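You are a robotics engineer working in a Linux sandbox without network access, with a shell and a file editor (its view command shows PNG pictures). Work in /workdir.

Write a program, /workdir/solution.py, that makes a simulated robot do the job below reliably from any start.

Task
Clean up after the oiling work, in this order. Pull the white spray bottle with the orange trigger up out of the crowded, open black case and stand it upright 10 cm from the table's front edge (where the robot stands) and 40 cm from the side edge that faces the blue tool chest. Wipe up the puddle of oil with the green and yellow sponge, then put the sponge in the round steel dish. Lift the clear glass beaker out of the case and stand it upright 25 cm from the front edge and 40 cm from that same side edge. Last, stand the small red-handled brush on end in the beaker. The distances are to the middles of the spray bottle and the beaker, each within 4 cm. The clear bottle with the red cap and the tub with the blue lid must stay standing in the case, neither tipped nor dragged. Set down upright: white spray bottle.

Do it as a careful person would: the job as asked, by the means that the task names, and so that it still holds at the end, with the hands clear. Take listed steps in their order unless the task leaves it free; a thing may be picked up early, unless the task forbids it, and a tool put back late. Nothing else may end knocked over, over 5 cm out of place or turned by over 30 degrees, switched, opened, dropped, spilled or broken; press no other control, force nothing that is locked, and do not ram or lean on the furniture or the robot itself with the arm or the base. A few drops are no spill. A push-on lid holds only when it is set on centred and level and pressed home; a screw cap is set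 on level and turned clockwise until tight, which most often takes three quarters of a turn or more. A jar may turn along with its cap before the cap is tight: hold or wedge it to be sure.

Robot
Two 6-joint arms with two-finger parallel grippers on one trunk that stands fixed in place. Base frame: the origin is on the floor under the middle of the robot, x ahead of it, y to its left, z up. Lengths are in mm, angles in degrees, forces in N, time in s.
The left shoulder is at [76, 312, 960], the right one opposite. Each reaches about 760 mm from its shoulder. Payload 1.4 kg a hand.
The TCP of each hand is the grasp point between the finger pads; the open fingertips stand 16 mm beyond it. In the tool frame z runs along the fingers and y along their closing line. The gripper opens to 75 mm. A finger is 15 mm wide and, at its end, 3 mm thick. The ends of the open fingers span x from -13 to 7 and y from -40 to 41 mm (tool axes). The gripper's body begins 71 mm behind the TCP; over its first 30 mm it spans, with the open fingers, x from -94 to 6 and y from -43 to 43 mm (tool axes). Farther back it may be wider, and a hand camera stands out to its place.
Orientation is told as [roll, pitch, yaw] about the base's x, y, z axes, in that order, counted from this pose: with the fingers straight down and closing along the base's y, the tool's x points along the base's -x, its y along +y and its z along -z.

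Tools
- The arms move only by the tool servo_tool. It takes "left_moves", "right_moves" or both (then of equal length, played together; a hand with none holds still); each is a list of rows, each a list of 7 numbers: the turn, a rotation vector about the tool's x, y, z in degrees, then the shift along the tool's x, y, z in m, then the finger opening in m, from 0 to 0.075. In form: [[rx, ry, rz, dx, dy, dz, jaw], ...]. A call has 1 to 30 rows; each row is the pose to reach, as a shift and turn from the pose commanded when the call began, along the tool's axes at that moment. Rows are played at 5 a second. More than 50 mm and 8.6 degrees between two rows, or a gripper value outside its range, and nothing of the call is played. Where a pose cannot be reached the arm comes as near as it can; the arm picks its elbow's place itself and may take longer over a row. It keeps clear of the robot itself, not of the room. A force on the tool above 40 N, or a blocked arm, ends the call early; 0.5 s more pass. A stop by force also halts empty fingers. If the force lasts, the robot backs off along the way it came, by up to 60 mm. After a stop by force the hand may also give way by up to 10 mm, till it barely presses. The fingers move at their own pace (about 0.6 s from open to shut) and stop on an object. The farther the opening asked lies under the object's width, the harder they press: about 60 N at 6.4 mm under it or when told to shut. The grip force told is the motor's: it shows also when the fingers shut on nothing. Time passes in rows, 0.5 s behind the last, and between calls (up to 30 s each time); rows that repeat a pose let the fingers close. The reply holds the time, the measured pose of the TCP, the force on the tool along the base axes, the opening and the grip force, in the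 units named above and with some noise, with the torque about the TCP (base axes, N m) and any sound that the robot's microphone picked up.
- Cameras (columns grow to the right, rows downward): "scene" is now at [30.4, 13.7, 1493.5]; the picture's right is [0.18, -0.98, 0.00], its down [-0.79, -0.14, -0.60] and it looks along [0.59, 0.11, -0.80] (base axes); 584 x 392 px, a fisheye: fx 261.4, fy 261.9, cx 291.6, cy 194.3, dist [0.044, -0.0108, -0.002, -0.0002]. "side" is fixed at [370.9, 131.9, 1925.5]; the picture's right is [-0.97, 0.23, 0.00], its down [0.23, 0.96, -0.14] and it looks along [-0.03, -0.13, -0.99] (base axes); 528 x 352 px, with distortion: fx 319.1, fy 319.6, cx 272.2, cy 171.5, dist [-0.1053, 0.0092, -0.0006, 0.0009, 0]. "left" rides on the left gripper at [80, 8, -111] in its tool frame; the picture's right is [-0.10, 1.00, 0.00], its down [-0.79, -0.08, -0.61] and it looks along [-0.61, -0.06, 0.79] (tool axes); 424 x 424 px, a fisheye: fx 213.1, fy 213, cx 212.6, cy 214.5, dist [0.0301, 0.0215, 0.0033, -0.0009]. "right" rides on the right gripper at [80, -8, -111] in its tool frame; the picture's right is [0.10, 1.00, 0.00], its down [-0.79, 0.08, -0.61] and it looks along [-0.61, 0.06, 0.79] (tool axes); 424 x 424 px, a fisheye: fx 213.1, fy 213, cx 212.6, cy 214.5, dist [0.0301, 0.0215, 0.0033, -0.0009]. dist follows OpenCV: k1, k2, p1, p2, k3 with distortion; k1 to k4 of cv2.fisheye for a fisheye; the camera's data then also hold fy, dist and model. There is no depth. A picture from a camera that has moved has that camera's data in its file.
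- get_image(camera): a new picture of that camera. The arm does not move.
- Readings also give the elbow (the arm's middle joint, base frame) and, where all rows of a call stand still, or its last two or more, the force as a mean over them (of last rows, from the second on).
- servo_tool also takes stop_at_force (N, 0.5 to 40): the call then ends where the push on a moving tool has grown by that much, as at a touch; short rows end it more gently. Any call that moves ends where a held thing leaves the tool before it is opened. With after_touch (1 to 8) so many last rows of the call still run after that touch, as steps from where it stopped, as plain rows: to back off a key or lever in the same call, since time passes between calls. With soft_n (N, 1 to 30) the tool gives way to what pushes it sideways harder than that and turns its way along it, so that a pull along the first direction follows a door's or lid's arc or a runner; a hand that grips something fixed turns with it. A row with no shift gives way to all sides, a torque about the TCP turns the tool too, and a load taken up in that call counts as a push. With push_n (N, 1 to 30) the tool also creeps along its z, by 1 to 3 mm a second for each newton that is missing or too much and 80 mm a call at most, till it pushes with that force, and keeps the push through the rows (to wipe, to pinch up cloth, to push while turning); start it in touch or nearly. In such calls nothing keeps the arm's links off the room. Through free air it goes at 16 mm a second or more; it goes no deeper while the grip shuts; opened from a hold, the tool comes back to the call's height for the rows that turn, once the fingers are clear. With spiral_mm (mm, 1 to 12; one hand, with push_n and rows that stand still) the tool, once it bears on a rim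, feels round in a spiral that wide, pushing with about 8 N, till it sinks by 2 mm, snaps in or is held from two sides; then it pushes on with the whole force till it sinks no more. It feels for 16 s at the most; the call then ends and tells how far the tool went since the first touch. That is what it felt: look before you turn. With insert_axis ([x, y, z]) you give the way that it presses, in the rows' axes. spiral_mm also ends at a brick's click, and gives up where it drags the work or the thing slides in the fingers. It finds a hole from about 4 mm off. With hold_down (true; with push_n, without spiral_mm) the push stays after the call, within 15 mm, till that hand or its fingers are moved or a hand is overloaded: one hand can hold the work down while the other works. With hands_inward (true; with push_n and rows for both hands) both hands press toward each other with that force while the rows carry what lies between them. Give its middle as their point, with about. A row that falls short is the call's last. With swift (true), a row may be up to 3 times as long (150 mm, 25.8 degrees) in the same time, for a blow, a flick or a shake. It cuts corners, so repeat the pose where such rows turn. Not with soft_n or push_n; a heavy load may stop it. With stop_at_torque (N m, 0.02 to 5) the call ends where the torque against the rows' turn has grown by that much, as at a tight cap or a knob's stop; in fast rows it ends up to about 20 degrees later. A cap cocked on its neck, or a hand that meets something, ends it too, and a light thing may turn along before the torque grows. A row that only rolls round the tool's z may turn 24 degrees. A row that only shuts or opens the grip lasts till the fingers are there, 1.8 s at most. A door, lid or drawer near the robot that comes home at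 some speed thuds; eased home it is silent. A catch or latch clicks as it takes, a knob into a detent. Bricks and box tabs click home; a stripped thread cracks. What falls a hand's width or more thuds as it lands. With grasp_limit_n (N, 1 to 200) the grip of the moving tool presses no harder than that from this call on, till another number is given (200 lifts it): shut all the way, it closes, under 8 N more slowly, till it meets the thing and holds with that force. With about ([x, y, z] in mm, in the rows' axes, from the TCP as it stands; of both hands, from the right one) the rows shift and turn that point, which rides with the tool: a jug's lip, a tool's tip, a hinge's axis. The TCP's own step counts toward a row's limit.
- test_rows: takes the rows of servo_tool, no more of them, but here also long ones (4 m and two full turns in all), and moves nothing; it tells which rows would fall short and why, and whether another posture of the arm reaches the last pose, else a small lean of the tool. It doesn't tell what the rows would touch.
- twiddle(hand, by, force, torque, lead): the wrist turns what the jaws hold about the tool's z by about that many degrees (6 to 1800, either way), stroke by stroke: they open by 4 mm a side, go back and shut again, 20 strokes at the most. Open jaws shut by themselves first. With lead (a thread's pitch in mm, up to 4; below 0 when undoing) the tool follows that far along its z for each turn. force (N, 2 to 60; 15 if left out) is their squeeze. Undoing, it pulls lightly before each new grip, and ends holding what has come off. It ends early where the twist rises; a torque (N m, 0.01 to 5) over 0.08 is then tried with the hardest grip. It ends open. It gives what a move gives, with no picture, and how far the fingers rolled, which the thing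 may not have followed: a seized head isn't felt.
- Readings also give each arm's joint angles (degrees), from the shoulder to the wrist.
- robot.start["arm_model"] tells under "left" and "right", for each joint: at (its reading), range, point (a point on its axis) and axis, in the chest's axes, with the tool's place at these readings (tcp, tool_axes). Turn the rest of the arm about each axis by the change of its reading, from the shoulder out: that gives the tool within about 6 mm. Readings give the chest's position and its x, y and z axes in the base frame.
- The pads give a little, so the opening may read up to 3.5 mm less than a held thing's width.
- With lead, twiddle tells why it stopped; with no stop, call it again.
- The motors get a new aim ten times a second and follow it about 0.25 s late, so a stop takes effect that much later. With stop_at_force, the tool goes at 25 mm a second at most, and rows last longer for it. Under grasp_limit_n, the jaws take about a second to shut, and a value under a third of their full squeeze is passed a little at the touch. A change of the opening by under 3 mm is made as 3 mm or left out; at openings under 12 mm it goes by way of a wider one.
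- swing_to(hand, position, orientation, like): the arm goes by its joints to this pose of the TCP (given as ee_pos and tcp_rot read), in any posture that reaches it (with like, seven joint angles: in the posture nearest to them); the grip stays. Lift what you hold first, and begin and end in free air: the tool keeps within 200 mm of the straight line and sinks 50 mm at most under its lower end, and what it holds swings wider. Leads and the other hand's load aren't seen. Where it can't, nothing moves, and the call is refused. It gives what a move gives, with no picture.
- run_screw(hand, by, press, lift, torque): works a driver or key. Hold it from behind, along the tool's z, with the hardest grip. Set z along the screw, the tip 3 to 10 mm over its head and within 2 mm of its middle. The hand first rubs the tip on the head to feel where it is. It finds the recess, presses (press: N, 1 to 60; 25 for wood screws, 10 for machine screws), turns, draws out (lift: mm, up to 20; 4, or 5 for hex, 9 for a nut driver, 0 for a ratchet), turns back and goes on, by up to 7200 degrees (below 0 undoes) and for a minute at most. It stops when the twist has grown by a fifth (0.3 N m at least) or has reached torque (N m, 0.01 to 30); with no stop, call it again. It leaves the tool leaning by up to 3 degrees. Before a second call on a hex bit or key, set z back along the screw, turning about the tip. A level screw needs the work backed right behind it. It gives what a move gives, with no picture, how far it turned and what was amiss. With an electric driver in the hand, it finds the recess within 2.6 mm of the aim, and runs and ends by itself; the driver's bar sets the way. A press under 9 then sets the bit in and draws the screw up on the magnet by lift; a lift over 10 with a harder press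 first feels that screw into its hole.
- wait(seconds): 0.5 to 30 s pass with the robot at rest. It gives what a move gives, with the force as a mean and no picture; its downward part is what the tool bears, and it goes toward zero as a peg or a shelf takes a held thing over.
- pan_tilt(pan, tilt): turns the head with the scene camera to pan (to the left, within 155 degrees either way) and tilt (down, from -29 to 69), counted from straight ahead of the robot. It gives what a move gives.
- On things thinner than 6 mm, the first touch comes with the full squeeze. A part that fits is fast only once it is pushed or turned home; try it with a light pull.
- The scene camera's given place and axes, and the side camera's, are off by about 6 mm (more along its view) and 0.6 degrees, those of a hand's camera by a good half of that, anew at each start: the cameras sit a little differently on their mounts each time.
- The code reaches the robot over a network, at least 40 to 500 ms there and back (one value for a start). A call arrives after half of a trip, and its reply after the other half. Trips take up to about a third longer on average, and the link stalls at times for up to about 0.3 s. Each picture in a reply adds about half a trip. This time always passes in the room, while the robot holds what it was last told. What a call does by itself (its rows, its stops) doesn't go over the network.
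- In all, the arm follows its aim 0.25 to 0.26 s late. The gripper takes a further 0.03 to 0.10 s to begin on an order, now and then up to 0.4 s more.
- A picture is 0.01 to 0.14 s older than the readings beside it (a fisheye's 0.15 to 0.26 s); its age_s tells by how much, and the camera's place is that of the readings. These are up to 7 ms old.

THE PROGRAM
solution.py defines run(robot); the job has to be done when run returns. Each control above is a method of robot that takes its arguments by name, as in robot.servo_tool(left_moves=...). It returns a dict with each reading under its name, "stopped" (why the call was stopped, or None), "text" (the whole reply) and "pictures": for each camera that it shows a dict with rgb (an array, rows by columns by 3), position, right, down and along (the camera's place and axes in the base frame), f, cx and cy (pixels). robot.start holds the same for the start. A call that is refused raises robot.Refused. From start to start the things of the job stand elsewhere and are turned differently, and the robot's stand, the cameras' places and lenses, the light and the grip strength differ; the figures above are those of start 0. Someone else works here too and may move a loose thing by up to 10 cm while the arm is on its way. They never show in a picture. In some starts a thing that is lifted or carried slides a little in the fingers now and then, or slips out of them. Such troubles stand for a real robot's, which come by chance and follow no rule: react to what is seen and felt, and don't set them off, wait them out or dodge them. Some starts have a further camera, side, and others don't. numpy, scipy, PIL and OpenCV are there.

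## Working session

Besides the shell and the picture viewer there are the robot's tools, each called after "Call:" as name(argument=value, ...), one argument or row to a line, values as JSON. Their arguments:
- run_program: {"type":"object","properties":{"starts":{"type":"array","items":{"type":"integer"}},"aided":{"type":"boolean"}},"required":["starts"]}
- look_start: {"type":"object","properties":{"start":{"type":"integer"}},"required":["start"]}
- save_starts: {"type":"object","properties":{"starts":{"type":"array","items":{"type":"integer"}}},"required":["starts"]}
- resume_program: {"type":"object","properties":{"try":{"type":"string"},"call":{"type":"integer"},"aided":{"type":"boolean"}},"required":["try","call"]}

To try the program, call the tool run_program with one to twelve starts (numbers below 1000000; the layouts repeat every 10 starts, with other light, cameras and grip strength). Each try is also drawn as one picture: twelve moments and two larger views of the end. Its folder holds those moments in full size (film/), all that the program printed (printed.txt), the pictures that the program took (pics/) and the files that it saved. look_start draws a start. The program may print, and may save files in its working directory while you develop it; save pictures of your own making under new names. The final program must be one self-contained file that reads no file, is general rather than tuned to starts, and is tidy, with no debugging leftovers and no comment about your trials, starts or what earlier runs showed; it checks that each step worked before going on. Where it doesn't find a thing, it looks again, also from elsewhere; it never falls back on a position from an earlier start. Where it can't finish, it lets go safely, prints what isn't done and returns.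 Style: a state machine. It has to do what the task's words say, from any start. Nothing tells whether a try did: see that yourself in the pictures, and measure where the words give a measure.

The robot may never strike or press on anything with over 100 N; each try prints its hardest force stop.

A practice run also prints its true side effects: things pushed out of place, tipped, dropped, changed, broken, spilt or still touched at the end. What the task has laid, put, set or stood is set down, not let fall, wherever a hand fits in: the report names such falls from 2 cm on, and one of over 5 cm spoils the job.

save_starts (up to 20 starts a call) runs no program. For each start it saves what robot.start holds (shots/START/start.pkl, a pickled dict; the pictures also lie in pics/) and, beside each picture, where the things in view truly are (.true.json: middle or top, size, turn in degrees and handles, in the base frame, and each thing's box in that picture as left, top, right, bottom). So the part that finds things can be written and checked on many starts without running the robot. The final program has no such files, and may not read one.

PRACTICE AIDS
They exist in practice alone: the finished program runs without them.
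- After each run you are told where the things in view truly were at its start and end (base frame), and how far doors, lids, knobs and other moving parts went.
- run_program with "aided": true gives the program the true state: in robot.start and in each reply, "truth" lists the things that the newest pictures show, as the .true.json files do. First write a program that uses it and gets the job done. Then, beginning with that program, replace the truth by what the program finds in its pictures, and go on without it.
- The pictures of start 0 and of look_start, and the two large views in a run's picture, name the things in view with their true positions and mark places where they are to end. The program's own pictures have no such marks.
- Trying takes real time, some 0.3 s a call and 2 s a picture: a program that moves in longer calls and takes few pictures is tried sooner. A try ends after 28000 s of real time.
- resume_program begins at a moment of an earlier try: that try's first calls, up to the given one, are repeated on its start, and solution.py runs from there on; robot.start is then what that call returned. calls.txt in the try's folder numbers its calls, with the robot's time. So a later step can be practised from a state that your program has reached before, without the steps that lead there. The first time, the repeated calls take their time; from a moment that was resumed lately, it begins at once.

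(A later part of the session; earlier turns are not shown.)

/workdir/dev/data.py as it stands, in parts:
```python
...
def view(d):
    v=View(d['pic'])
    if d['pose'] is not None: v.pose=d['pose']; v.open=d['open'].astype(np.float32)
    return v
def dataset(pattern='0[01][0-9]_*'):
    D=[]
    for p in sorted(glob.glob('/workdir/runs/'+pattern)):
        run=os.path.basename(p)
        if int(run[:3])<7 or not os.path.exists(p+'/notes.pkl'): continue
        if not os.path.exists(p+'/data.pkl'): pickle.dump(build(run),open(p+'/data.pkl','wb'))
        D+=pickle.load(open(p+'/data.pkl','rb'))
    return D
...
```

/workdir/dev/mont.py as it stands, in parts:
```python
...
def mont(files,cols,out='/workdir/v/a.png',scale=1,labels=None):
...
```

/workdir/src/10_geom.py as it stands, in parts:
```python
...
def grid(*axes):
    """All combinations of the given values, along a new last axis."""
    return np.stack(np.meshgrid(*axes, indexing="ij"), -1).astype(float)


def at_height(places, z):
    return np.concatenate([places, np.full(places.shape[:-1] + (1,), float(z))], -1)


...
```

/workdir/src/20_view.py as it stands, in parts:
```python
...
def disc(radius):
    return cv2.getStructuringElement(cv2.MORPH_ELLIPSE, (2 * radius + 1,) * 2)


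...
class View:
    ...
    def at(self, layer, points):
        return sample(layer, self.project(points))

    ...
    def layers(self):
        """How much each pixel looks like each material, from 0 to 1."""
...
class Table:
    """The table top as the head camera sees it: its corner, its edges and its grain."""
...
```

```bash
cd /workdir; cat src/60_job.py
```

```text
# ------------------------------------------------------------------ handling

@dataclass(frozen=True, eq=False)
class Handling:
    """How a kind of thing is taken and set down.

    grips: the tool's poses in the thing's frame, with a cost for each. jaw: the opening before
    and after. widths: between which openings it is held. hover, lift, drop: how high the hand
    is before it grasps, after it has grasped, and before it sets the thing where it belongs.
    """
    grips: np.ndarray
    costs: np.ndarray
    jaw: float
    force: float
    widths: tuple
    hover: float
    lift: float
    drop: float


def grips(stances, leans):
    """Grips for each (yaw, place, cost) at each lean; the place turns with the yaw."""
    choices = list(itertools.product(stances, leans))
    poses = [turn(0, 0, yaw) @ tool_pose(place, 0, lean) @ shift(4, 0, 0)
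             for (yaw, place, _), lean in choices]
    return np.array(poses), np.array([cost + (lean / 45) ** 2 for (*_, cost), lean in choices])


HANDLING = {
    SPRAY: Handling(*grips([(yaw, (0, 0, 208), 0) for yaw in (0, 180)], range(-30, 31, 10)),
                    jaw=54, force=60, widths=(15, 30), hover=60, lift=45, drop=45),
    SPONGE: Handling(*grips([(yaw, (x, 0, 26), -x / 40) for yaw in (0, 180) for x in (0, -18)],
                            range(-20, 46, 5)),
                     jaw=OPEN, force=12, widths=(25, 69), hover=65, lift=45, drop=50),
    BEAKER: Handling(*grips([(yaw, (0, y, 86), 0) for yaw in range(0, 360, 15) for y in (-34, 34)],
                            range(-20, 31, 10)),
                     jaw=36, force=30, widths=(1.5, 12), hover=75, lift=45, drop=45),
    BRUSH: Handling(*grips([(0, (-54, 0, 18), 0), (180, (54, 0, 18), 0)], range(-40, 41, 10)),
                    jaw=55, force=45, widths=(12, 28), hover=60, lift=45, drop=110),
}
REGRASP_COST = 1.9
SEARCH_SPOTS = ((150, 150), (350, 150), (150, 400), (350, 400), (150, 650), (350, 650))


class Job:
    """The two arms at the bench, and what they can do there."""

    def __init__(self, robot):
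        self.link = Link(robot)
        self.left, self.right = self.arms = Arm(self.link, "left"), Arm(self.link, "right")
        self.bench = None
        self.variety = 0.0
        self.random = np.random.default_rng(0)

    def cheapest(self, costs, complaint):
        """The index of the least cost; after troubles, nearly as good choices get their turn."""
        if not np.isfinite(costs).any():
            raise Trouble(complaint)
        return (costs + self.variety * self.random.random(costs.shape)).argmin()

    # ---- moving

    def other(self, arm):
        return self.left if arm is self.right else self.right

    def planner(self, arm, without=(), **options):
        things = [thing for kind, thing in self.bench.things.items() if kind not in without]
        return Planner(arm, self.other(arm), things, **{"load": arm.load, **options})

    def travel(self, arm, pose):
        arm.sweep(self.planner(arm).way_to_posture(arm.solve(pose)[0]), step=24 if arm.load else 36)
        arm.settle(pose, 3)

    def park(self, arm):
        if abs(arm.joints - arm.parked).max() > 6:
            arm.sweep(self.planner(arm).way_to_posture(arm.parked))

    def rise(self, arm, height):
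        """Go up, leaning outwards about the load's foot or the fingers where the wrist asks for it."""
        foot = transform(arm.pose, arm.load.points)[:, 2].min() if arm.load else arm.pose[2, 3]
        arm.creep(arm.eased(raised(arm.pose, height), arm.pose[2, 3] - foot), 17, 4)

    # ---- seeing

    def survey(self, pan):
        """Clear the head camera's sight and find the table and the things on it."""
        self.link.call("pan_tilt", pan=pan, tilt=58)
        for arm in self.arms:
            if abs(arm.joints - arm.parked).max() > 6:
                x, y, z = position(arm.pose)
                arm.follow(tool_pose([x, y, max(z + 40, 1000)], 0, 20))
                arm.sweep(np.linspace(arm.joints, arm.parked, 20))
        self.bench = Bench([self.link.picture("scene") for _ in range(2)])

    def overview(self):
        """A picture from the head, with both arms out of its way."""
        for arm in self.arms:
            self.park(arm)
        return self.link.picture("scene")

    def view_from_hand(self, arm, target, earlier=()):
        """A picture of a point, clear of tall things and from a side that earlier views lack."""
        azimuth = arm.chain.azimuth(target)
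        choices = list(itertools.product(range(-90, 91, 15), (0, 15, 30, 45), (130, 180, 230)))
        aside = -100 if arm.load else -25
        poses = np.array([tool_pose(target, azimuth + yaw, lean) @ shift(aside, 0, -back)
                          for yaw, lean, back in choices])
        costs = self.planner(arm).rate(poses, room=60 if arm.calibration.fixes else 120, working=False)
        costs += [(yaw / 150) ** 2 + (lean / 60) ** 2 + ((back - 200) / 120) ** 2
                  for yaw, lean, back in choices]
        cameras = transform(poses, HAND_BALLS[-3:-2, :3])
        for view in earlier:
            costs += 3 * shortfall(norm(cameras[:, 0] - position(view.pose)), 250)
        sight_lines = target + np.linspace(0, 1, 12)[:, None] * (cameras - target)
        for thing in self.bench.things.values():
            if thing.kind in (SPRAY, BOTTLE) and thing.distance(target) > 5:
                costs += shortfall(np.maximum(thing.distance(sight_lines).min(1), 0), 35)
        self.travel(arm, poses[self.cheapest(costs, f"the {arm.name} hand has no place to look from")])
        return arm.look(self.bench.table)

    def look_into_case(self):
        """Locate all that stands in the case, from several sides."""
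        bench, views = self.bench, []
        case = bench.things[CASE]
        for _ in range(4):
            views.append(self.view_from_hand(self.left, transform(case.pose, [[0, -30, 90]])[0], views))
            missing = [kind for kind in (BOTTLE, SPRAY, TUB, BEAKER)
                       if not bench.sight(kind, views, case.place, 150)]
            if len(views) > 1 and not missing:
                return
        for kind in missing:
            self.find(self.left, kind)

    def find(self, arm, kind):
        """Look for a thing: where it was, from two sides, then all over the table."""
        bench = self.bench

        def near_its_last_place():
            views = []
            while kind in bench.things and len(views) < 2:
                expected = bench.things[kind]
                views.append(self.view_from_hand(arm, transform(expected.pose, kind.hull).mean(0), views))
                if bench.refresh(kind, views) and (len(views) > 1 or bench.things[kind].agrees(expected)):
                    return True
            return False

        if near_its_last_place() or bench.sight(kind, [self.overview()]) and near_its_last_place():
            return
        for spot in SEARCH_SPOTS:
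            place = bench.table.spot(*spot)
            if norm(place - arm.chain.points[0, :2]) < 680:
                view = self.view_from_hand(arm, at_height(place, TABLE_Z + 60))
                if bench.sight(kind, [view], place, 220) and near_its_last_place():
                    return
        raise Trouble(f"the {kind.name} is nowhere in sight")

    # ---- choosing grips and places

    def rate_grips(self, arm, kind, poses, chosen=np.s_[:]):
        """How awkward it is to take a thing at each of these poses with each of its grips."""
        handling = HANDLING[kind]
        inside = kind is SPONGE and self.bench.in_place(kind)
        planner = self.planner(arm, (kind, DISH) if inside else (kind,), jaw=handling.jaw, load=None)
        tools = poses[..., None, :, :] @ handling.grips[chosen]
        return handling.costs[chosen] + planner.rate(tools) + planner.rate(raised(tools, 28))

    def rate_goals(self, arm, kind, grip, near=None):
        """The poses in which a thing may end, and how awkward each is with this grip."""
        handling = HANDLING[kind]
        goals, costs = self.bench.goals(kind)
        planner = self.planner(arm, (kind, DISH) if kind is SPONGE else (kind,), jaw=handling.jaw, load=None)
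        tools = goals @ grip
        costs = costs + planner.rate(tools, near=near) + planner.rate(raised(tools, handling.drop - 18))
        if kind is BRUSH:
            costs += planner.rate(tools @ shift(0, 0, -45))
        return goals, costs

    def choose_grip(self, arm, kind):
        """The grip with which a thing is best taken and brought to its goal, if need be in two goes."""
        handling, pose = HANDLING[kind], self.bench.things[kind].pose
        costs = self.rate_grips(arm, kind, pose)
        totals = costs + REGRASP_COST
        for index in np.argsort(costs):
            if costs[index] < totals.min() + self.variety:
                grip = handling.grips[index]
                onward = self.rate_goals(arm, kind, grip, arm.solve(pose @ grip)[0])[1].min()
                totals[index] = min(totals[index], costs[index] + onward)
        index = self.cheapest(totals, f"the {arm.name} hand has no grip for the {kind.name}")
        note('grip', kind.name, costs[index].round(2), totals[index].round(2), handling.grips[index][:3].ravel()) #DEV
        return handling.grips[index]

    def choose_rest(self, arm):
        """A free pose for the load from which a better grip brings it to its goal, and its cost."""
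        kind, grip = arm.load.kind, arm.load.grip
        handling = HANDLING[kind]
        onward = np.array([self.rate_goals(arm, kind, other)[1].min() for other in handling.grips])
        chosen = np.argsort(onward + handling.costs)[:8]
        rests, costs = self.bench.free_poses(kind, position(arm.pose @ invert(grip))[:2])
        if not len(rests):
            raise Trouble(f"there is no free place for the {kind.name}")
        planner = self.planner(arm, jaw=handling.jaw, load=None)
        costs = costs + planner.rate(rests @ grip, near=arm.joints) + planner.rate(raised(rests @ grip, 28))
        costs += (self.rate_grips(arm, kind, rests, chosen) + onward[chosen]).min(1)
        index = self.cheapest(costs, f"the {arm.name} hand cannot bring the {kind.name} to its place")
        note('rest', costs[index].round(2), position(rests[index]), yaw_of(rests[index])) #DEV
        return rests[index]

    # ---- taking and setting down

    def holds(self, arm):
        least, most = HANDLING[arm.load.kind].widths
        return least < arm.read("finger_gap") < most

    def check_hold(self, arm):
        if not self.holds(arm):
            raise Trouble(f"the {arm.load.kind.name} is not between the fingers")

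    def take(self, arm, kind):
        """Go over a thing, look until it keeps its place, grasp it and lift it."""
        bench, handling = self.bench, HANDLING[kind]
        for _ in range(4):
            expected = bench.things[kind]
            grip = self.choose_grip(arm, kind)
            self.travel(arm, arm.eased(raised(expected.pose @ grip, handling.hover), 0))
            if not bench.refresh(kind, [arm.look(bench.table)]):
                raise Trouble(f"the {kind.name} is not where it was")
            if bench.things[kind].agrees(expected):
                break
        else:
            raise Trouble(f"the {kind.name} does not keep its place")
        pose = bench.things[kind].pose @ grip
        arm.jaw = handling.jaw
        arm.settle(arm.eased(raised(pose, 40), 0), 1.2)
        arm.creep(pose)
        note('settled', difference(arm.pose, pose), arm.read('ft_force')) #DEV
        arm.load = Load(kind, invert(bench.things.pop(kind).pose) @ arm.pose)
        arm.set_jaw(0, grasp_limit_n=handling.force)
        note('shut', difference(arm.pose, pose), arm.read('ft_force'), arm.read('finger_gap'), arm.read('finger_force')) #DEV
        self.check_hold(arm)
        self.rise(arm, handling.lift)
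        self.check_hold(arm)

    def carry(self, arm, pose, height):
        """Bring the load over a pose; what may topple stays upright and low on the way."""
        tool = pose @ arm.load.grip
        above = arm.eased(raised(tool, height), tool[2, 3] - TABLE_Z)
        if arm.load.kind in SPOTS:
            arm.sweep(self.planner(arm).level_way(above), step=20)
            arm.settle(above, 3)
        else:
            self.travel(arm, above)
        self.check_hold(arm)

    def touch_down(self, arm, pose):
        """Lower the load until it bears on something; tells how far over this pose that is."""
        start = arm.pose
        height, lag = start[2, 3] - pose[2, 3], 0.0
        foot = pose[2, 3] - TABLE_Z
        arm.settle(arm.eased(raised(pose, height), foot))
        while lag < np.clip(height - 6, 7, 22) and height > -25:
            depth = np.clip(height - 12, 5, 14)
            arm.follow(arm.eased(raised(pose, height - depth), foot), step=5)
            sunk = height - (arm.pose[2, 3] - pose[2, 3])
            height -= sunk
            lag = lag + depth - sunk if sunk < 0.45 * depth else 0.0
        note('down', round(lag, 1), difference(arm.pose, pose), arm.read('ft_force')) #DEV
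        if abs(height) > 22:
            arm.creep(start, 17, 4)
            raise Trouble(f"the {arm.load.kind.name} does not come to rest at the right height")
        return height

    def let_go(self, arm):
        """Open the fingers and withdraw them, noting where the load was left."""
        kind = arm.load.kind
        pose = arm.pose @ invert(arm.load.grip)
        arm.load = None
        middle = transform(pose, kind.hull).mean(0)[:2]
        if kind is BRUSH and abs(pose[2, 0]) > 0.7 and norm(middle - self.bench.target(kind)) < 40:
            kind, pose = UPRIGHT_BRUSH, self.bench.things[BEAKER].pose
        place = position(pose)[:2]
        self.bench.things[kind] = Thing(kind, raised(on_table(*place, yaw_of(pose)),
                                                     self.bench.floor(kind, place)))
        if kind is UPRIGHT_BRUSH:
            arm.set_jaw(HANDLING[BRUSH].jaw)
            arm.creep(arm.pose @ shift(0, 0, -45), 20, 4)
        else:
            arm.set_jaw(HANDLING[kind].jaw)
            self.rise(arm, HANDLING[kind].hover)
        arm.jaw = OPEN

    def set_down(self, arm, pose):
        self.touch_down(arm, pose @ arm.load.grip)
        self.check_hold(arm)
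        self.let_go(arm)

    def set_aside(self, arm):
        """Set the load down on bare wood, turned so that it can be taken with a better grip."""
        rest = self.choose_rest(arm)
        self.carry(arm, rest, HANDLING[arm.load.kind].lift)
        arm.look(self.bench.table)
        self.set_down(arm, rest)

    def deliver(self, arm, limit):
        """Set the load down where it belongs; False if that costs over a limit with this grip."""
        bench, kind = self.bench, arm.load.kind
        for _ in range(4):
            goals, costs = self.rate_goals(arm, kind, arm.load.grip, arm.joints)
            note('goal', kind.name, costs.min().round(2)) #DEV
            if not costs.min() < limit:
                return False
            goal, expected = goals[self.cheapest(costs, "")], bench.target(kind)
            self.carry(arm, goal, HANDLING[kind].drop)
            self.aim(arm)
            change = bench.target(kind) - expected
            if norm(change) < 15:
                self.set_down(arm, shift(*change, 0) @ goal)
                return True
        raise Trouble(f"the place for the {kind.name} does not keep still")

    def aim(self, arm):
        """Look again before the load goes down: at the table and at what it is to go into."""
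        bench, kind = self.bench, arm.load.kind
        views = [arm.look(bench.table)]
        if kind is BRUSH:
            observer = self.other(arm)
            views = [self.view_from_hand(observer, position(bench.things[BEAKER].pose) + 95 * UP)]
            self.link.picture('scene') #DEV
            self.park(observer)
        if kind in CONTAINERS and not bench.refresh(CONTAINERS[kind], views):
            raise Trouble(f"the {CONTAINERS[kind].name} is not where it was")
        if kind is BRUSH and not bench.in_place(BEAKER):
            raise Trouble("the beaker has left its place")

    def bring(self, arm, kind):
        """Take a thing, unless it is in the hand, and set it down where it belongs."""
        for limit in (REGRASP_COST + 0.4, 4.0, np.inf):
            if not arm.load:
                self.take(arm, kind)
            if self.deliver(arm, limit):
                return
            self.set_aside(arm)
        raise Trouble(f"no grip brings the {kind.name} to its place")

    # ---- wiping

    def wiping_path(self, arm, oil):
        """The tool's poses on a zigzag of the sponge over these places."""
        planner, paths, costs = self.planner(arm), [], []
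        for yaw in range(0, 360, 15):
            axes = on_table(*oil.mean(0)[:2], yaw)
            local = transform(invert(axes), oil)[:, :2]
            middle = (local.max(0) + local.min(0)) / 2
            half = np.maximum(np.ptp(local, axis=0) / 2 + 12 - [44, 28], 20)
            lanes = np.linspace(-half[1], half[1], 2 + int(half[1] / 18))
            corners = [(x * (-1) ** lane, y) for lane, y in enumerate(lanes) for x in (half[0], -half[0])]
            # Each corner may be drawn in towards the middle where something stands in its way.
            drawn_in = np.array(corners)[:, None] * np.linspace(1, 0, 8)[:, None] + middle
            tools = axes @ shift(at_height(drawn_in, 0)) @ arm.load.grip
            ratings = planner.rate(tools, room=28, near=arm.joints) + np.linspace(0, 4, 8)
            paths.append(tools[np.arange(len(corners)), ratings.argmin(1)])
            costs.append(ratings.min(1).mean())
        note('wipe', np.min(costs).round(2)) #DEV
        return paths[self.cheapest(np.array(costs), "the sponge cannot get at the oil")]

    def wipe(self, arm, oil):
        """Wipe once over these places with the sponge in the hand."""
        path = self.wiping_path(arm, oil)
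        self.travel(arm, raised(path[0], 40))
        self.check_hold(arm)
        for corner in raised(path[1:], self.touch_down(arm, path[0]) + 3):
            arm.creep(corner, 22, 8)
        self.rise(arm, 45)
        self.check_hold(arm)

    def look_for_oil(self, arm):
        """The places in and round the puddle that still show oil."""
        bench, views = self.bench, []
        for _ in range(3):
            views.append(self.view_from_hand(arm, bench.table.CELLS[bench.puddle > 0].mean(0), views))
            oil = bench.oil_left(views[-1])
            if oil is not None:
                return oil
        raise Trouble("the place of the puddle is hidden")
```

```bash
cd /workdir; cat dev/wrap.py dev/lib.py dev/data.py dev/t_g.py dev/mont.py; ls runs | tail -30; ls shots | head -50 | tr '\n' ' '; ls shots/0 shots/0/pics; cat shots/0/pics/*scene.true.json | head -c 3000
```

```text
# ---- development wrapper
import pickle as _pickle, sys as _sys, traceback as _tb
class _Rec:
    def __init__(s,r): s._r=r; s.start=r.start; s.Refused=r.Refused; s.log=[('start',{},r.start)]
    def __getattr__(s,n):
        f=getattr(s._r,n)
        def g(**k):
            r=f(**k); s.log.append((n,k,r)); return r
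        return g
_NOTES=[]; _REC=None
def note(*a):
    with open('debug.txt','a') as f, np.printoptions(precision=1,suppress=True,linewidth=220):
        print(len(_REC.log)-1,*a,file=f)
def keep(kind,**k): _NOTES.append((len(_REC.log)-1,kind,k))
_run=run
def run(robot):
    global _REC
    _REC=_Rec(robot)
    try: _run(_REC)
    finally:
        _pickle.dump(_REC.log,open('log.pkl','wb')); _pickle.dump(_NOTES,open('notes.pkl','wb'))
_NAMES={SPRAY:'degreaser bottle',SPONGE:'sponge',BRUSH:'grease brush',DISH:'parts dish',BEAKER:'measuring beaker',BOTTLE:'white spirit bottle',TUB:'grease lid',CASE:'zip case'}
def _truth(name):
    for n,k,r in reversed(_REC.log):
        for t in r.get('truth') or []:
            if t['name']==name: return t
def _true_pose(job,kind):
    t=_truth(_NAMES[kind]); f=_truth('table front')
    if not t or not f: return None
    x,y=t['centre'][:2]; yaw=t.get('yaw',0); a=np.radians(yaw)
    if kind is SPRAY: x+=6.5*np.cos(a); y+=6.5*np.sin(a); yaw+=180
    if kind is BEAKER: x-=2*np.cos(a); y-=2*np.sin(a); yaw=0
    c=np.array(f['top'][:2])-[150,894]
    return job.table.corner@shift(x-c[0],y-c[1],0)@turn(0,0,yaw)
def _error(job,thing):
    p=_true_pose(job,thing.kind) if thing.kind in _NAMES else None
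    return None if p is None else np.r_[thing.place-position(p)[:2],wrap(yaw_of(thing.pose)-yaw_of(p))*(thing.kind.period==360)]
import glob,sys,pickle,json,time,os
sys.path.insert(0,'/workdir/dev')
from mont import mont
exec(compile(''.join(open(f).read() for f in sorted(glob.glob('/workdir/src/*.py'))),'sol','exec'))
np.set_printoptions(precision=1,suppress=True,linewidth=200)
def shot(s):
    d=pickle.load(open(f'/workdir/shots/{s}/start.pkl','rb')); T={}
    for f in glob.glob(f'/workdir/shots/{s}/pics/*.true.json'):
        for t in json.load(open(f))['things']: T[t['name']]=t
    return d,T
def true_corner(T): return np.array(T['table front']['top'][:2])-[150,894]
def load(run):
    log=pickle.load(open(f'/workdir/runs/{run}/log.pkl','rb')); notes=pickle.load(open(f'/workdir/runs/{run}/notes.pkl','rb')); return log,notes
def views_of(run):
    log,notes=load(run); poses={i:k['pose'] for i,kind,k in notes if kind=='view'}; out=[]
    for i,(n,k,r) in enumerate(log):
        if n=='get_image':
            v=View(r['pictures'][k['camera']]); v.name=k['camera']; v.index=i; v.truth={t['name']:t for t in r.get('truth',[])}
            if i in poses: v.pose=poses[i]
            out.append(v)
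    return out
def bgr(v): return v.rgb.astype(np.uint8)[...,::-1].copy()
def rect(v,origin,ex,ey,xs,ys,gamma=1,line=20):
    P=origin+xs[None,:,None]*np.array(ex)+ys[:,None,None]*np.array(ey)
    im=cv2.remap(v.rgb,v.project(P).astype(np.float32),None,cv2.INTER_CUBIC); im=(255*(np.clip(im,0,255)/255)**gamma).astype(np.uint8)[...,::-1].copy()
    if line:
      for a,ax in ((xs,0),(ys,1)):
        for val in range(int(np.ceil(a.min()/line))*line,int(a.max())+1,line):
            k=int(np.argmin(abs(a-val))); sl=im[::3,k] if ax==0 else im[k,::3]; sl[:]=(0,0,255) if val==0 else (255,200,0)
    return im
KINDS={'degreaser bottle':SPRAY,'sponge':SPONGE,'grease brush':BRUSH,'parts dish':DISH,'measuring beaker':BEAKER,'white spirit bottle':BOTTLE,'grease lid':TUB,'zip case':CASE}
def true_state(name,t):
    x,y=t['centre'][:2]; yaw=t.get('yaw',0); a=np.radians(yaw)
    if name=='degreaser bottle': x+=6.5*np.cos(a); y+=6.5*np.sin(a); yaw+=180
    if name=='measuring beaker': x-=2*np.cos(a); y-=2*np.sin(a)
    if name=='sponge':
        c=np.array(t['corners'])[:,:2]; yaw=np.nan
        for i in range(4):
            e=c[i]-c[i-1]
            if abs(norm(e)-89.5)<2.5: yaw=heading(e)
    return np.array([x,y,yaw])
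def note(*a): pass
def keep(*a,**k): pass
from lib import *
def build(run):
    log,notes=load(run); N={i:k for i,kind,k in notes if kind=='view'}; corner=[k['corner'] for i,kind,k in notes if kind=='table'][0]
    truth={}; out=[]; rd=log[0][2]; T0=shot(int(run.split('start')[1])%10)[1]; truth.update(T0); c0=true_corner(T0)
    for i,(n,k,r) in enumerate(log):
        if 'left_ee_pos' in r: rd=r
        for t in r.get('truth') or []: truth[t['name']]=t
        if n!='get_image' or (k['camera']!='scene' and i not in N): continue
        pic=r['pictures'][k['camera']]; states={}
        for nm in KINDS:
            st=true_state(nm,truth[nm]); t=truth[nm]
            z=t['foot_top_z'][0] if 'foot_top_z' in t else t['top_z']-32
            if nm=='grease lid': z=743
            states[nm]=(corner@shift(st[0]-c0[0],st[1]-c0[1],z-740)@turn(0,0,np.nan_to_num(st[2])),t.get('tilt',0))
        out.append(dict(run=run,i=i,cam=k['camera'],pic=pic,pose=N[i]['pose'] if i in N else None,open=N[i]['open'] if i in N else None,load=N[i].get('load') if i in N else None,tool=N[i]['tool'] if i in N else None,states=states,corner=corner,raw=dict(truth)))
    return out
def view(d):
    v=View(d['pic'])
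    if d['pose'] is not None: v.pose=d['pose']; v.open=d['open'].astype(np.float32)
    return v
def dataset(pattern='0[01][0-9]_*'):
    D=[]
    for p in sorted(glob.glob('/workdir/runs/'+pattern)):
        run=os.path.basename(p)
        if int(run[:3])<7 or not os.path.exists(p+'/notes.pkl'): continue
        if not os.path.exists(p+'/data.pkl'): pickle.dump(build(run),open(p+'/data.pkl','wb'))
        D+=pickle.load(open(p+'/data.pkl','rb'))
    return D
NAME={k:n for n,k in KINDS.items()}
def standing(d,nm): P,tilt=d['states'][nm]; return P[2,3]<746 and (tilt or 0)<4
def crop(v,P,kind,size=150,half=None,marks=None):
    px=v.project(transform(P,kind.hull)); c=(px.max(0)+px.min(0))/2; h=half or np.ptp(px,axis=0).max()*.65+4
    M=np.array([[size/2/h,0,size/2-c[0]*size/2/h],[0,size/2/h,size/2-c[1]*size/2/h]])
    im=cv2.warpAffine((v.rgb*(.6+.4*v.open[...,None])).astype(np.uint8)[...,::-1].copy(),M,(size,size),flags=cv2.INTER_CUBIC)
    if marks is not None:
        for p in v.project(marks): cv2.circle(im,tuple((M@[*p,1]).round().astype(int)),1,(0,0,255),-1)
    return im
if __name__=='__main__':
    D=dataset(); print(len(D)); nm=sys.argv[1]; kind=KINDS[nm]; ims=[]; lab=[]
    for d in D:
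        if not standing(d,nm): continue
        v=view(d); P=d['states'][nm][0]; pts=transform(P,kind.hull)
        if v.at(v.open,pts).mean()<.55 or (d['cam']!='scene' and norm(position(P)-position(v.pose))>450): continue
        ims.append(crop(v,P,kind,160)); lab.append('%s.%s %d%s'%(d['run'][1:3],d['run'][9:],d['i'],d['cam'][0]))
    k=np.linspace(0,len(ims)-1,min(len(ims),36)).astype(int); print(len(ims))
    mont([ims[i] for i in k],12,labels=[lab[i] for i in k])
from data import *
ims=[];lab=[]
for run,idx in (('012_start7',(7,46,90,112,119)),('012_start4',(7,None)),('012_start6',(7,None)),('012_start9',(7,None))):
    D=dataset(run); B=None
    if None in idx: idx=[int(l.split()[0]) for l in open(f'/workdir/runs/{run}/debug.txt') if ' oil ' in l]
    v0=view(D[1]); c=Table.CELLS; y=v0.at(v0.layers['yellow'],c)>.2; y&=(c[...,0]<600)&(c[...,1]<0)&(c[...,1]>-330); y=cv2.morphologyEx(y.astype(np.uint8),cv2.MORPH_OPEN,disc(5)); m=np.median(c[y>0],0)
    for d in D:
        if d['i'] in idx:
            v=view(d); P=m+at_height(grid(np.arange(-80,80,.8),np.arange(-80,80,.8)),0)
            ims.append(v.at(v.rgb,P).astype(np.uint8)[...,::-1].copy()); lab.append(run[-6:]+' %d%s'%(d['i'],d['cam'][0]))
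            col=v.at(v.colour,P); ims.append(np.clip(np.dstack([v.at(v.layers['yellow'],P)*255,(col[...,1]-col[...,2])*600,128+(col[...,0]-col[...,1])*900]),0,255).astype(np.uint8)); lab.append('')
            if d['i']==90:
                b=col[...,1]-col[...,2]; k=b>np.percentile(b,99.5); print(col[k].mean(0)*100,col[~k].mean(0)*100,v.at(v.layers['yellow'],P)[k].mean())
            if d['i']==46: k=v.at(v.layers['yellow'],P)>.3; print(col[k].mean(0)*100,col[~k].mean(0)*100,v.at(v.layers['yellow'],P)[k].mean())
mont(ims,8,labels=lab)
import sys,cv2,numpy as np
def mont(files,cols,out='/workdir/v/a.png',scale=1,labels=None):
    ims=[]
    for i,f in enumerate(files):
        im=cv2.imread(f) if isinstance(f,str) else np.ascontiguousarray(f)
        if scale!=1: im=cv2.resize(im,None,fx=scale,fy=scale,interpolation=cv2.INTER_CUBIC if scale>1 else cv2.INTER_AREA)
        lab=labels[i] if labels else (f.split('/')[-1][:-4] if isinstance(f,str) else '')
        cv2.putText(im,str(lab),(4,14),0,.45,(0,255,255),1); ims.append(im)
    h=max(i.shape[0] for i in ims); w=max(i.shape[1] for i in ims)
    ims=[cv2.copyMakeBorder(i,0,h-i.shape[0],0,w-i.shape[1],0) for i in ims]
    while len(ims)%cols: ims.append(ims[0]*0)
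    cv2.imwrite(out,np.vstack([np.hstack(ims[i:i+cols]) for i in range(0,len(ims),cols)]))
if __name__=='__main__': mont(sys.argv[3:],int(sys.argv[1]),scale=float(sys.argv[2]))
002_start0
003_start1
003_start13
003_start6
004_start6
006_start11
006_start23
006_start37
006_start8
007_start0
008_start0
009_start3
009_start7
010_start0
010_start1
010_start7
011_start17
011_start2
011_start3
011_start4
011_start5
011_start6
011_start8
011_start9
012_start4
012_start6
012_start7
012_start9
0 1 10 11 12 13 14 15 16 17 18 19 2 20 21 22 23 24 25 26 27 28 29 3 30 31 32 33 34 35 36 37 38 39 4 5 6 7 8 9 shots/0:
pics
start.pkl

shots/0/pics:
000_left.json
000_left.png
000_left.true.json
000_right.json
000_right.png
000_right.true.json
000_scene.json
000_scene.png
000_scene.true.json
000_side.json
000_side.png
000_side.true.json
{"time_s": 0.0, "things": [{"name": "degreaser bottle", "centre": [400.0, 293.0, 855.0], "size": [99.0, 52.0, 225.0], "yaw": -90.0, "tilt": 0, "foot_top_z": [743.0, 968.0], "box": [194, 186, 242, 240]}, {"name": "table front", "top": [450.0, 584.0, 740.0], "size": [1700.0, 260.0], "yaw": -90.0}, {"name": "white spirit bottle", "centre": [476.0, 355.0, 864.0], "size": [76.0, 76.0, 243.0], "yaw": -90.0, "tilt": 0, "foot_top_z": [743.0, 986.0], "box": [194, 166, 227, 218]}, {"name": "grease tub", "centre": [403.0, 388.0, 766.0], "size": [80.0, 78.0, 45.0], "yaw": -90.0, "tilt": 0, "foot_top_z": [743.0, 788.0], "box": [190, 221, 212, 236]}, {"name": "sponge", "centre": [415.0, -268.0, 756.0], "corners": [[469.0, -265.0, 743.0], [433.0, -217.0, 743.0], [361.0, -270.0, 757.0], [397.0, -319.0, 769.0]], "top_z": 772.0, "box": [382, 234, 417, 270]}, {"name": "parts dish", "centre": [664.0, -245.0, 761.0], "size": [150.0, 146.0, 42.0], "yaw": -85.0, "tilt": 0, "foot_top_z":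 [740.0, 782.0], "box": [371, 170, 410, 205]}, {"name": "measuring beaker", "centre": [476.0, 242.0, 790.0], "size": [75.0, 71.0, 95.0], "yaw": -90.0, "tilt": 0, "foot_top_z": [743.0, 838.0], "box": [233, 191, 259, 224]}, {"name": "grease brush", "centre": [535.0, -56.0, 746.0], "size": [165.0, 38.0, 12.0], "yaw": 101.0, "tilt": 0, "foot_top_z": [740.0, 753.0], "handles": [[544.0, -103.0, 746.0]], "box": [313, 208, 362, 219]}, {"name": "lid", "centre": [476.0, 355.0, 978.0], "size": [35.0, 35.0, 22.0], "yaw": -90.0, "tilt": 0, "foot_top_z": [967.0, 989.0], "box": [193, 157, 206, 171]}, {"name": "zip slider", "centre": [343.0, 415.0, 765.0], "handles": [[340.0, 415.0, 758.0]], "moves": "slides", "axis": [0.0, 1.0, 0.0], "now": 197.0, "shut_open": [0.0, 197.0]}, {"name": "grease lid", "centre": [403.0, 388.0, 788.0], "size": [86.0, 86.0, 9.0], "yaw": -90.0, "tilt": 0, "foot_top_z": [783.0, 792.0], "box": [185, 208, 211, 232]}, {"name": "zip case", "centre": [440.0, 310.0, 754.0], "size": [179.0, 279.0, 28.0], "yaw": 0.0, "tilt": 0, "foot_top_z": [740.0, 768.0], "box": [180, 194, 270, 252]}]}
```

```bash
cd /workdir; export OMP_NUM_THREADS=1 OPENBLAS_NUM_THREADS=1; cat > dev/t_h.py <<'E'
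from data import *
ims=[];lab=[]
runs=['010_start0','010_start1','011_start2','011_start3','012_start4','011_start5','012_start6','012_start7','011_start8','012_start9','011_start17','009_start3']
for run in runs:
    D=dataset(run)
    vs=[view(d) for d in D[:2]]; c=Table.CELLS; v0=vs[0]
    y=v0.at(v0.layers['yellow'],c)>.2; y&=(c[...,0]<600)&(c[...,1]<100)&(c[...,1]>-330); y=cv2.morphologyEx(y.astype(np.uint8),cv2.MORPH_OPEN,disc(5)); m=np.median(c[y>0],0)
    P=m+at_height(grid(np.arange(-110,110,1.1),np.arange(-110,110,1.1)),0)
    ims.append(np.mean([v.at(v.rgb,P) for v in vs],0).astype(np.uint8)[...,::-1].copy()); lab.append(run[-7:])
    col=np.mean([v.at(v.colour,P) for v in vs],0); red=col[...,0]-col[...,1]; blue=col[...,2]-col[...,1]
    g=lambda a:np.dstack([np.clip(a,0,255).astype(np.uint8)]*3)
    ims.append(g(np.mean([v.at(v.layers['yellow'],P) for v in vs],0)*255)); lab.append('yellow')
    ims.append(g(128-(red+.45*blue)*800)); lab.append('r+.45b')
    ims.append(g(128-blue*500)); lab.append('blue')
mont(ims,8,labels=lab)
E
cd dev; python3 t_h.py
```

```text
(no output)
```

View /workdir/v/a.png

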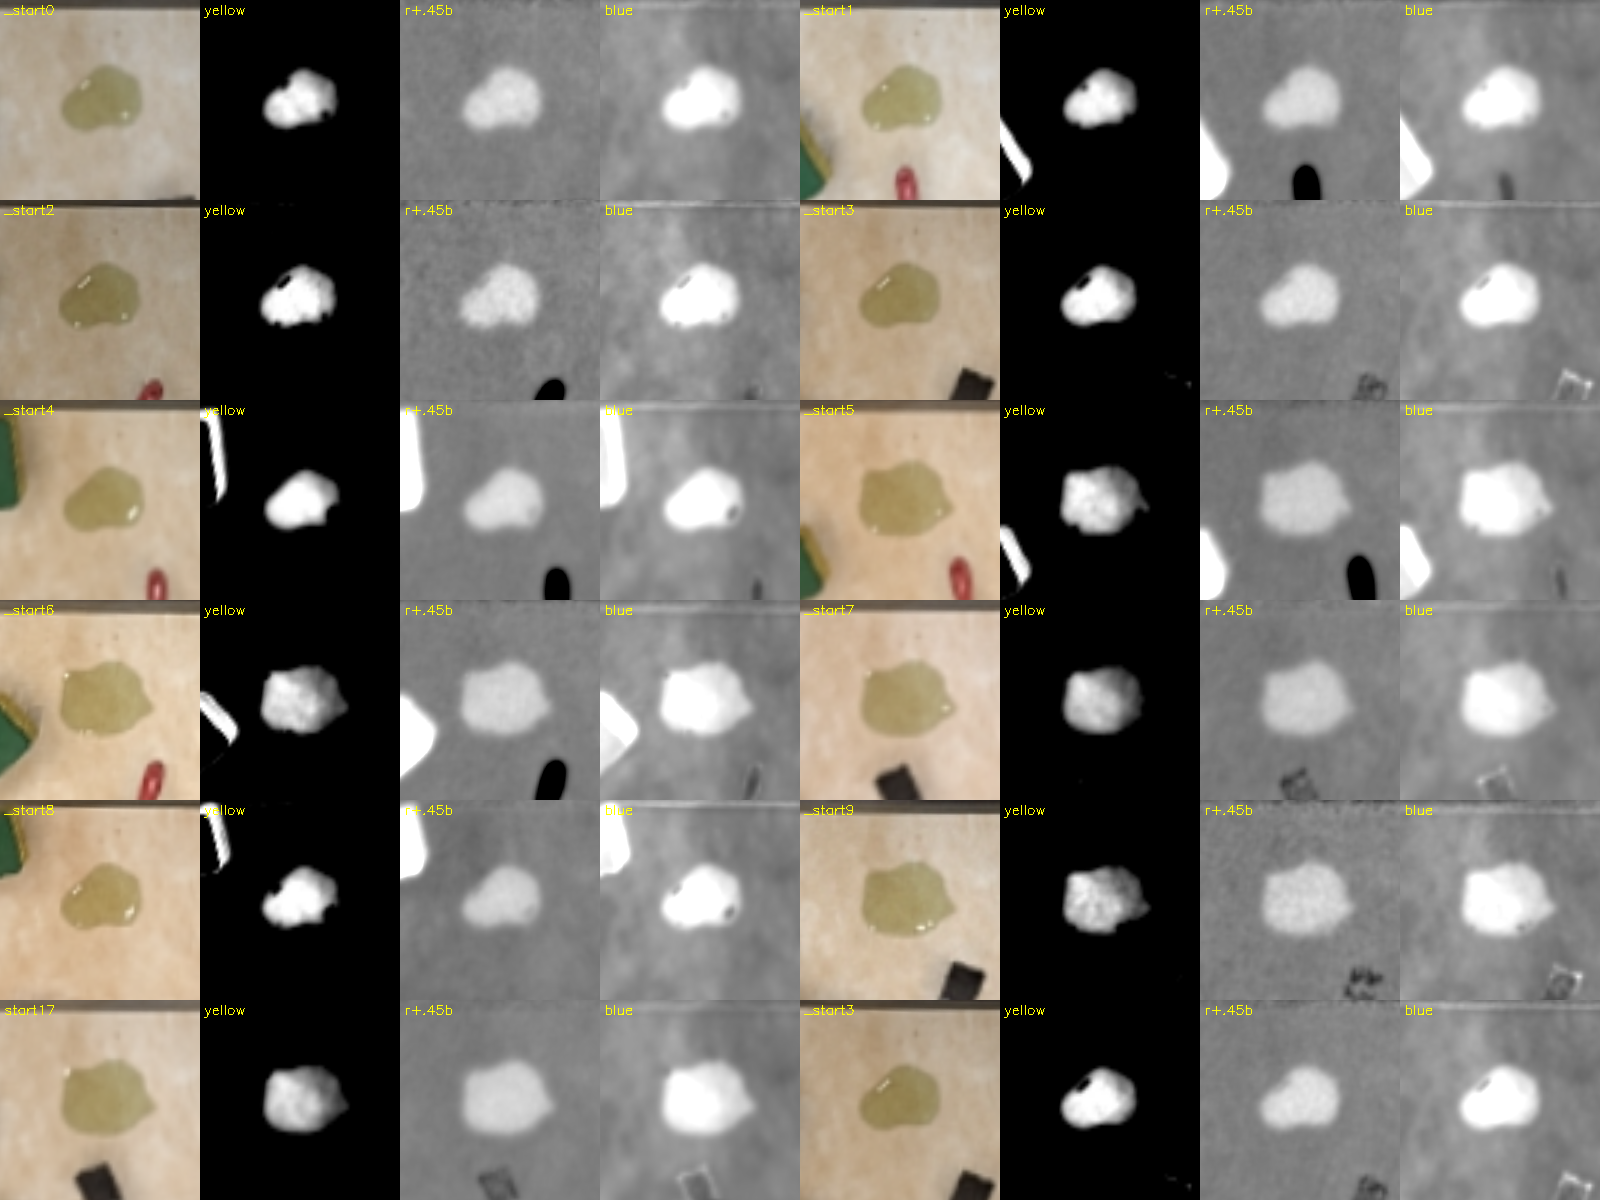

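```bash
cd /workdir; export OMP_NUM_THREADS=1 OPENBLAS_NUM_THREADS=1; cat > dev/t_h2.py <<'E'
from data import *
ims=[];lab=[]
runs=sys.argv[1:] or ['012_start4','012_start6','012_start7','012_start9']
for run in runs:
    D=dataset(run)
    vs=[view(d) for d in D[:2]]; c=Table.CELLS; v0=vs[0]
    y=v0.at(v0.layers['yellow'],c)>.2; y&=(c[...,0]<600)&(c[...,1]<100)&(c[...,1]>-330); y=cv2.morphologyEx(y.astype(np.uint8),cv2.MORPH_OPEN,disc(5)); m=np.median(c[y>0],0)
    P=m+at_height(grid(np.arange(-110,110,1.1),np.arange(-110,110,1.1)),0)
    idx=[int(l.split()[0]) for l in open(f'/workdir/runs/{run}/debug.txt') if ' oil ' in l]
    for d in D:
      if d['i'] in idx or (run[-1]=='7' and d['i'] in (46,112)):
        v=view(d)
        ims.append(v.at(v.rgb,P).astype(np.uint8)[...,::-1].copy()); lab.append(run[-7:]+' %d%s'%(d['i'],d['cam'][0]))
        col=v.at(v.colour,P); red=col[...,0]-col[...,1]; blue=col[...,2]-col[...,1]
        g=lambda a:np.dstack([np.clip(a,0,255).astype(np.uint8)]*3)
        f=red+.45*blue; w=v.at(v.open,P)>.99
        fc=f[50:150,50:150][w[50:150,50:150]]
        ims.append(g((128-f*1200)*w)); lab.append('%.3f %.3f'%(np.median(fc),np.percentile(fc,.2)))
mont(ims,8,labels=lab)
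E
cd dev; python3 t_h2.py
```

```text
numpy/_core/fromnumeric.py:3860: RuntimeWarning: Mean of empty slice.
  return _methods._mean(a, axis=axis, dtype=dtype,
numpy/_core/_methods.py:144: RuntimeWarning: invalid value encountered in divide
  ret = ret.dtype.type(ret / rcount)
Traceback (most recent call last):
  File "/workdir/dev/t_h2.py", line 18, in <module>
    ims.append(g((128-f*1200)*w)); lab.append('%.3f %.3f'%(np.median(fc),np.percentile(fc,.2)))
                                                                         ~~~~~~~~~~~~~^^^^^^^
IndexError: index -1 is out of bounds for axis 0 with size 0
```

View /workdir/v/a.png

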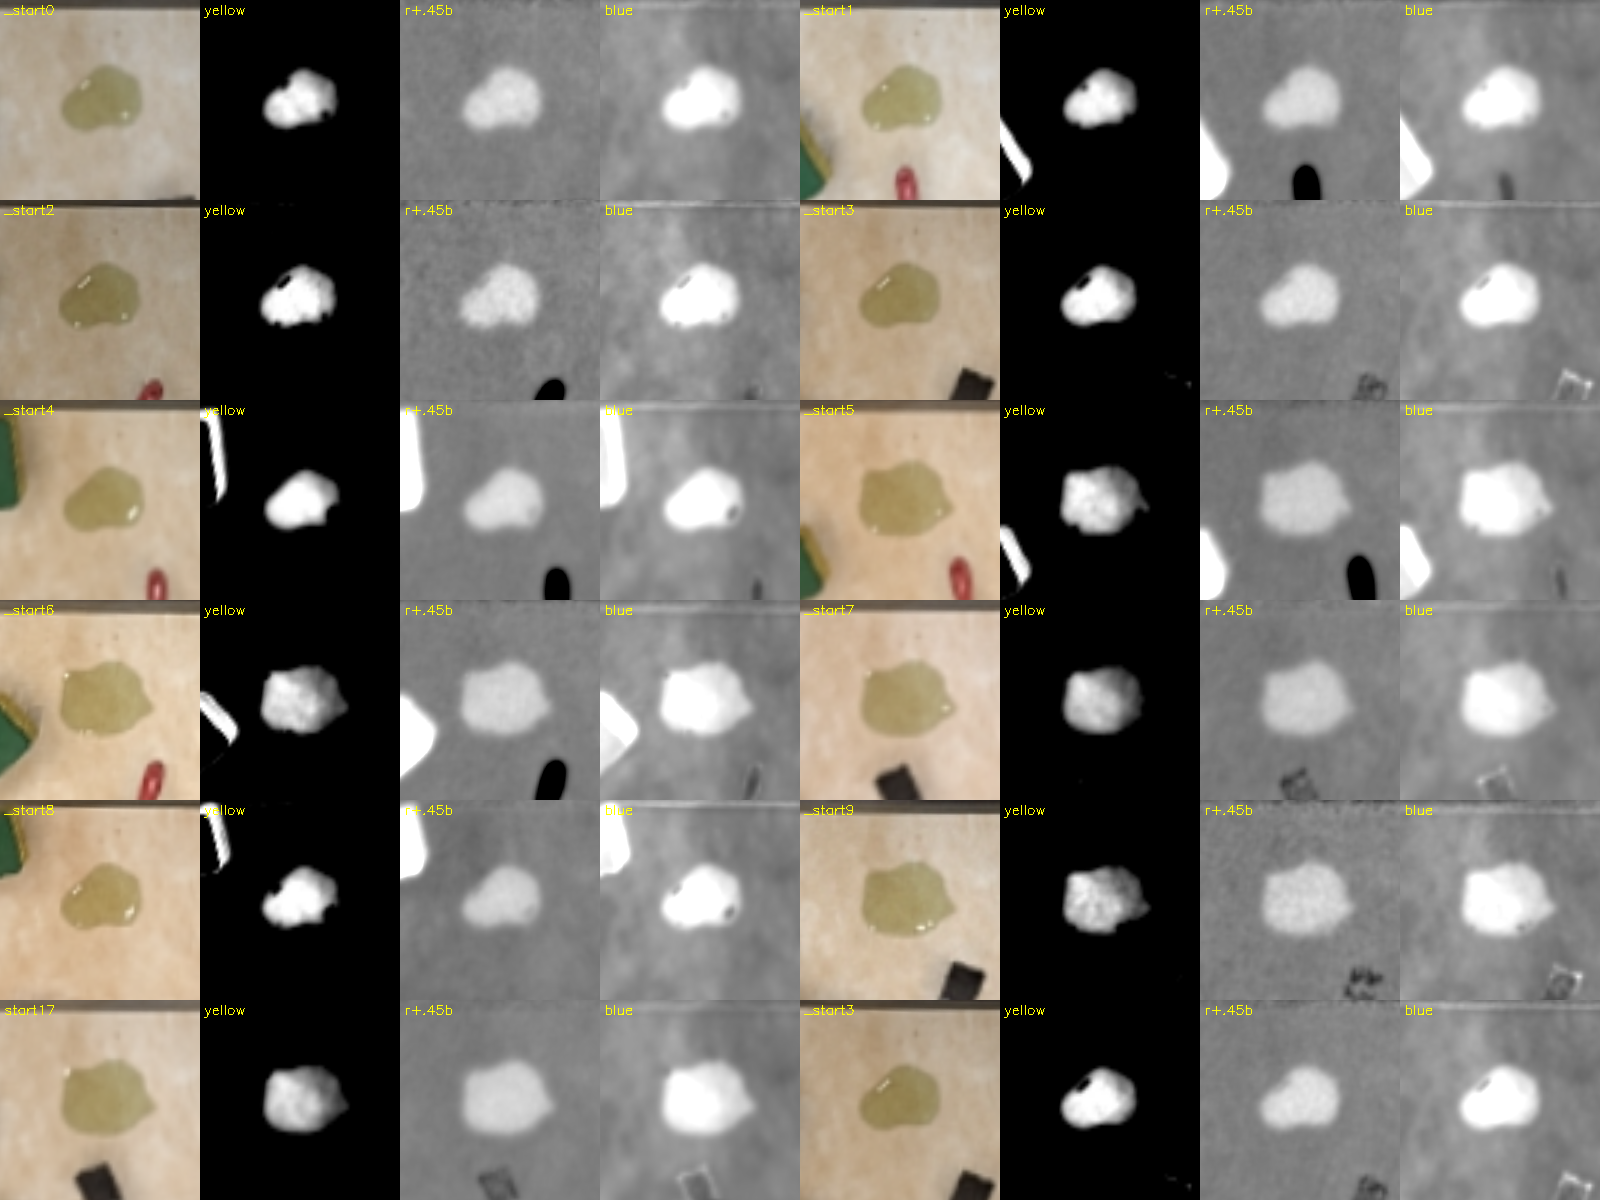

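```bash
cd /workdir/dev; export OMP_NUM_THREADS=1 OPENBLAS_NUM_THREADS=1; sed -i 's/        fc=f\[50:150,50:150\]\[w\[50:150,50:150\]\]/        fc=np.r_[0,f[50:150,50:150][w[50:150,50:150]]]/' t_h2.py; python3 t_h2.py
```

```text
(no output)
```

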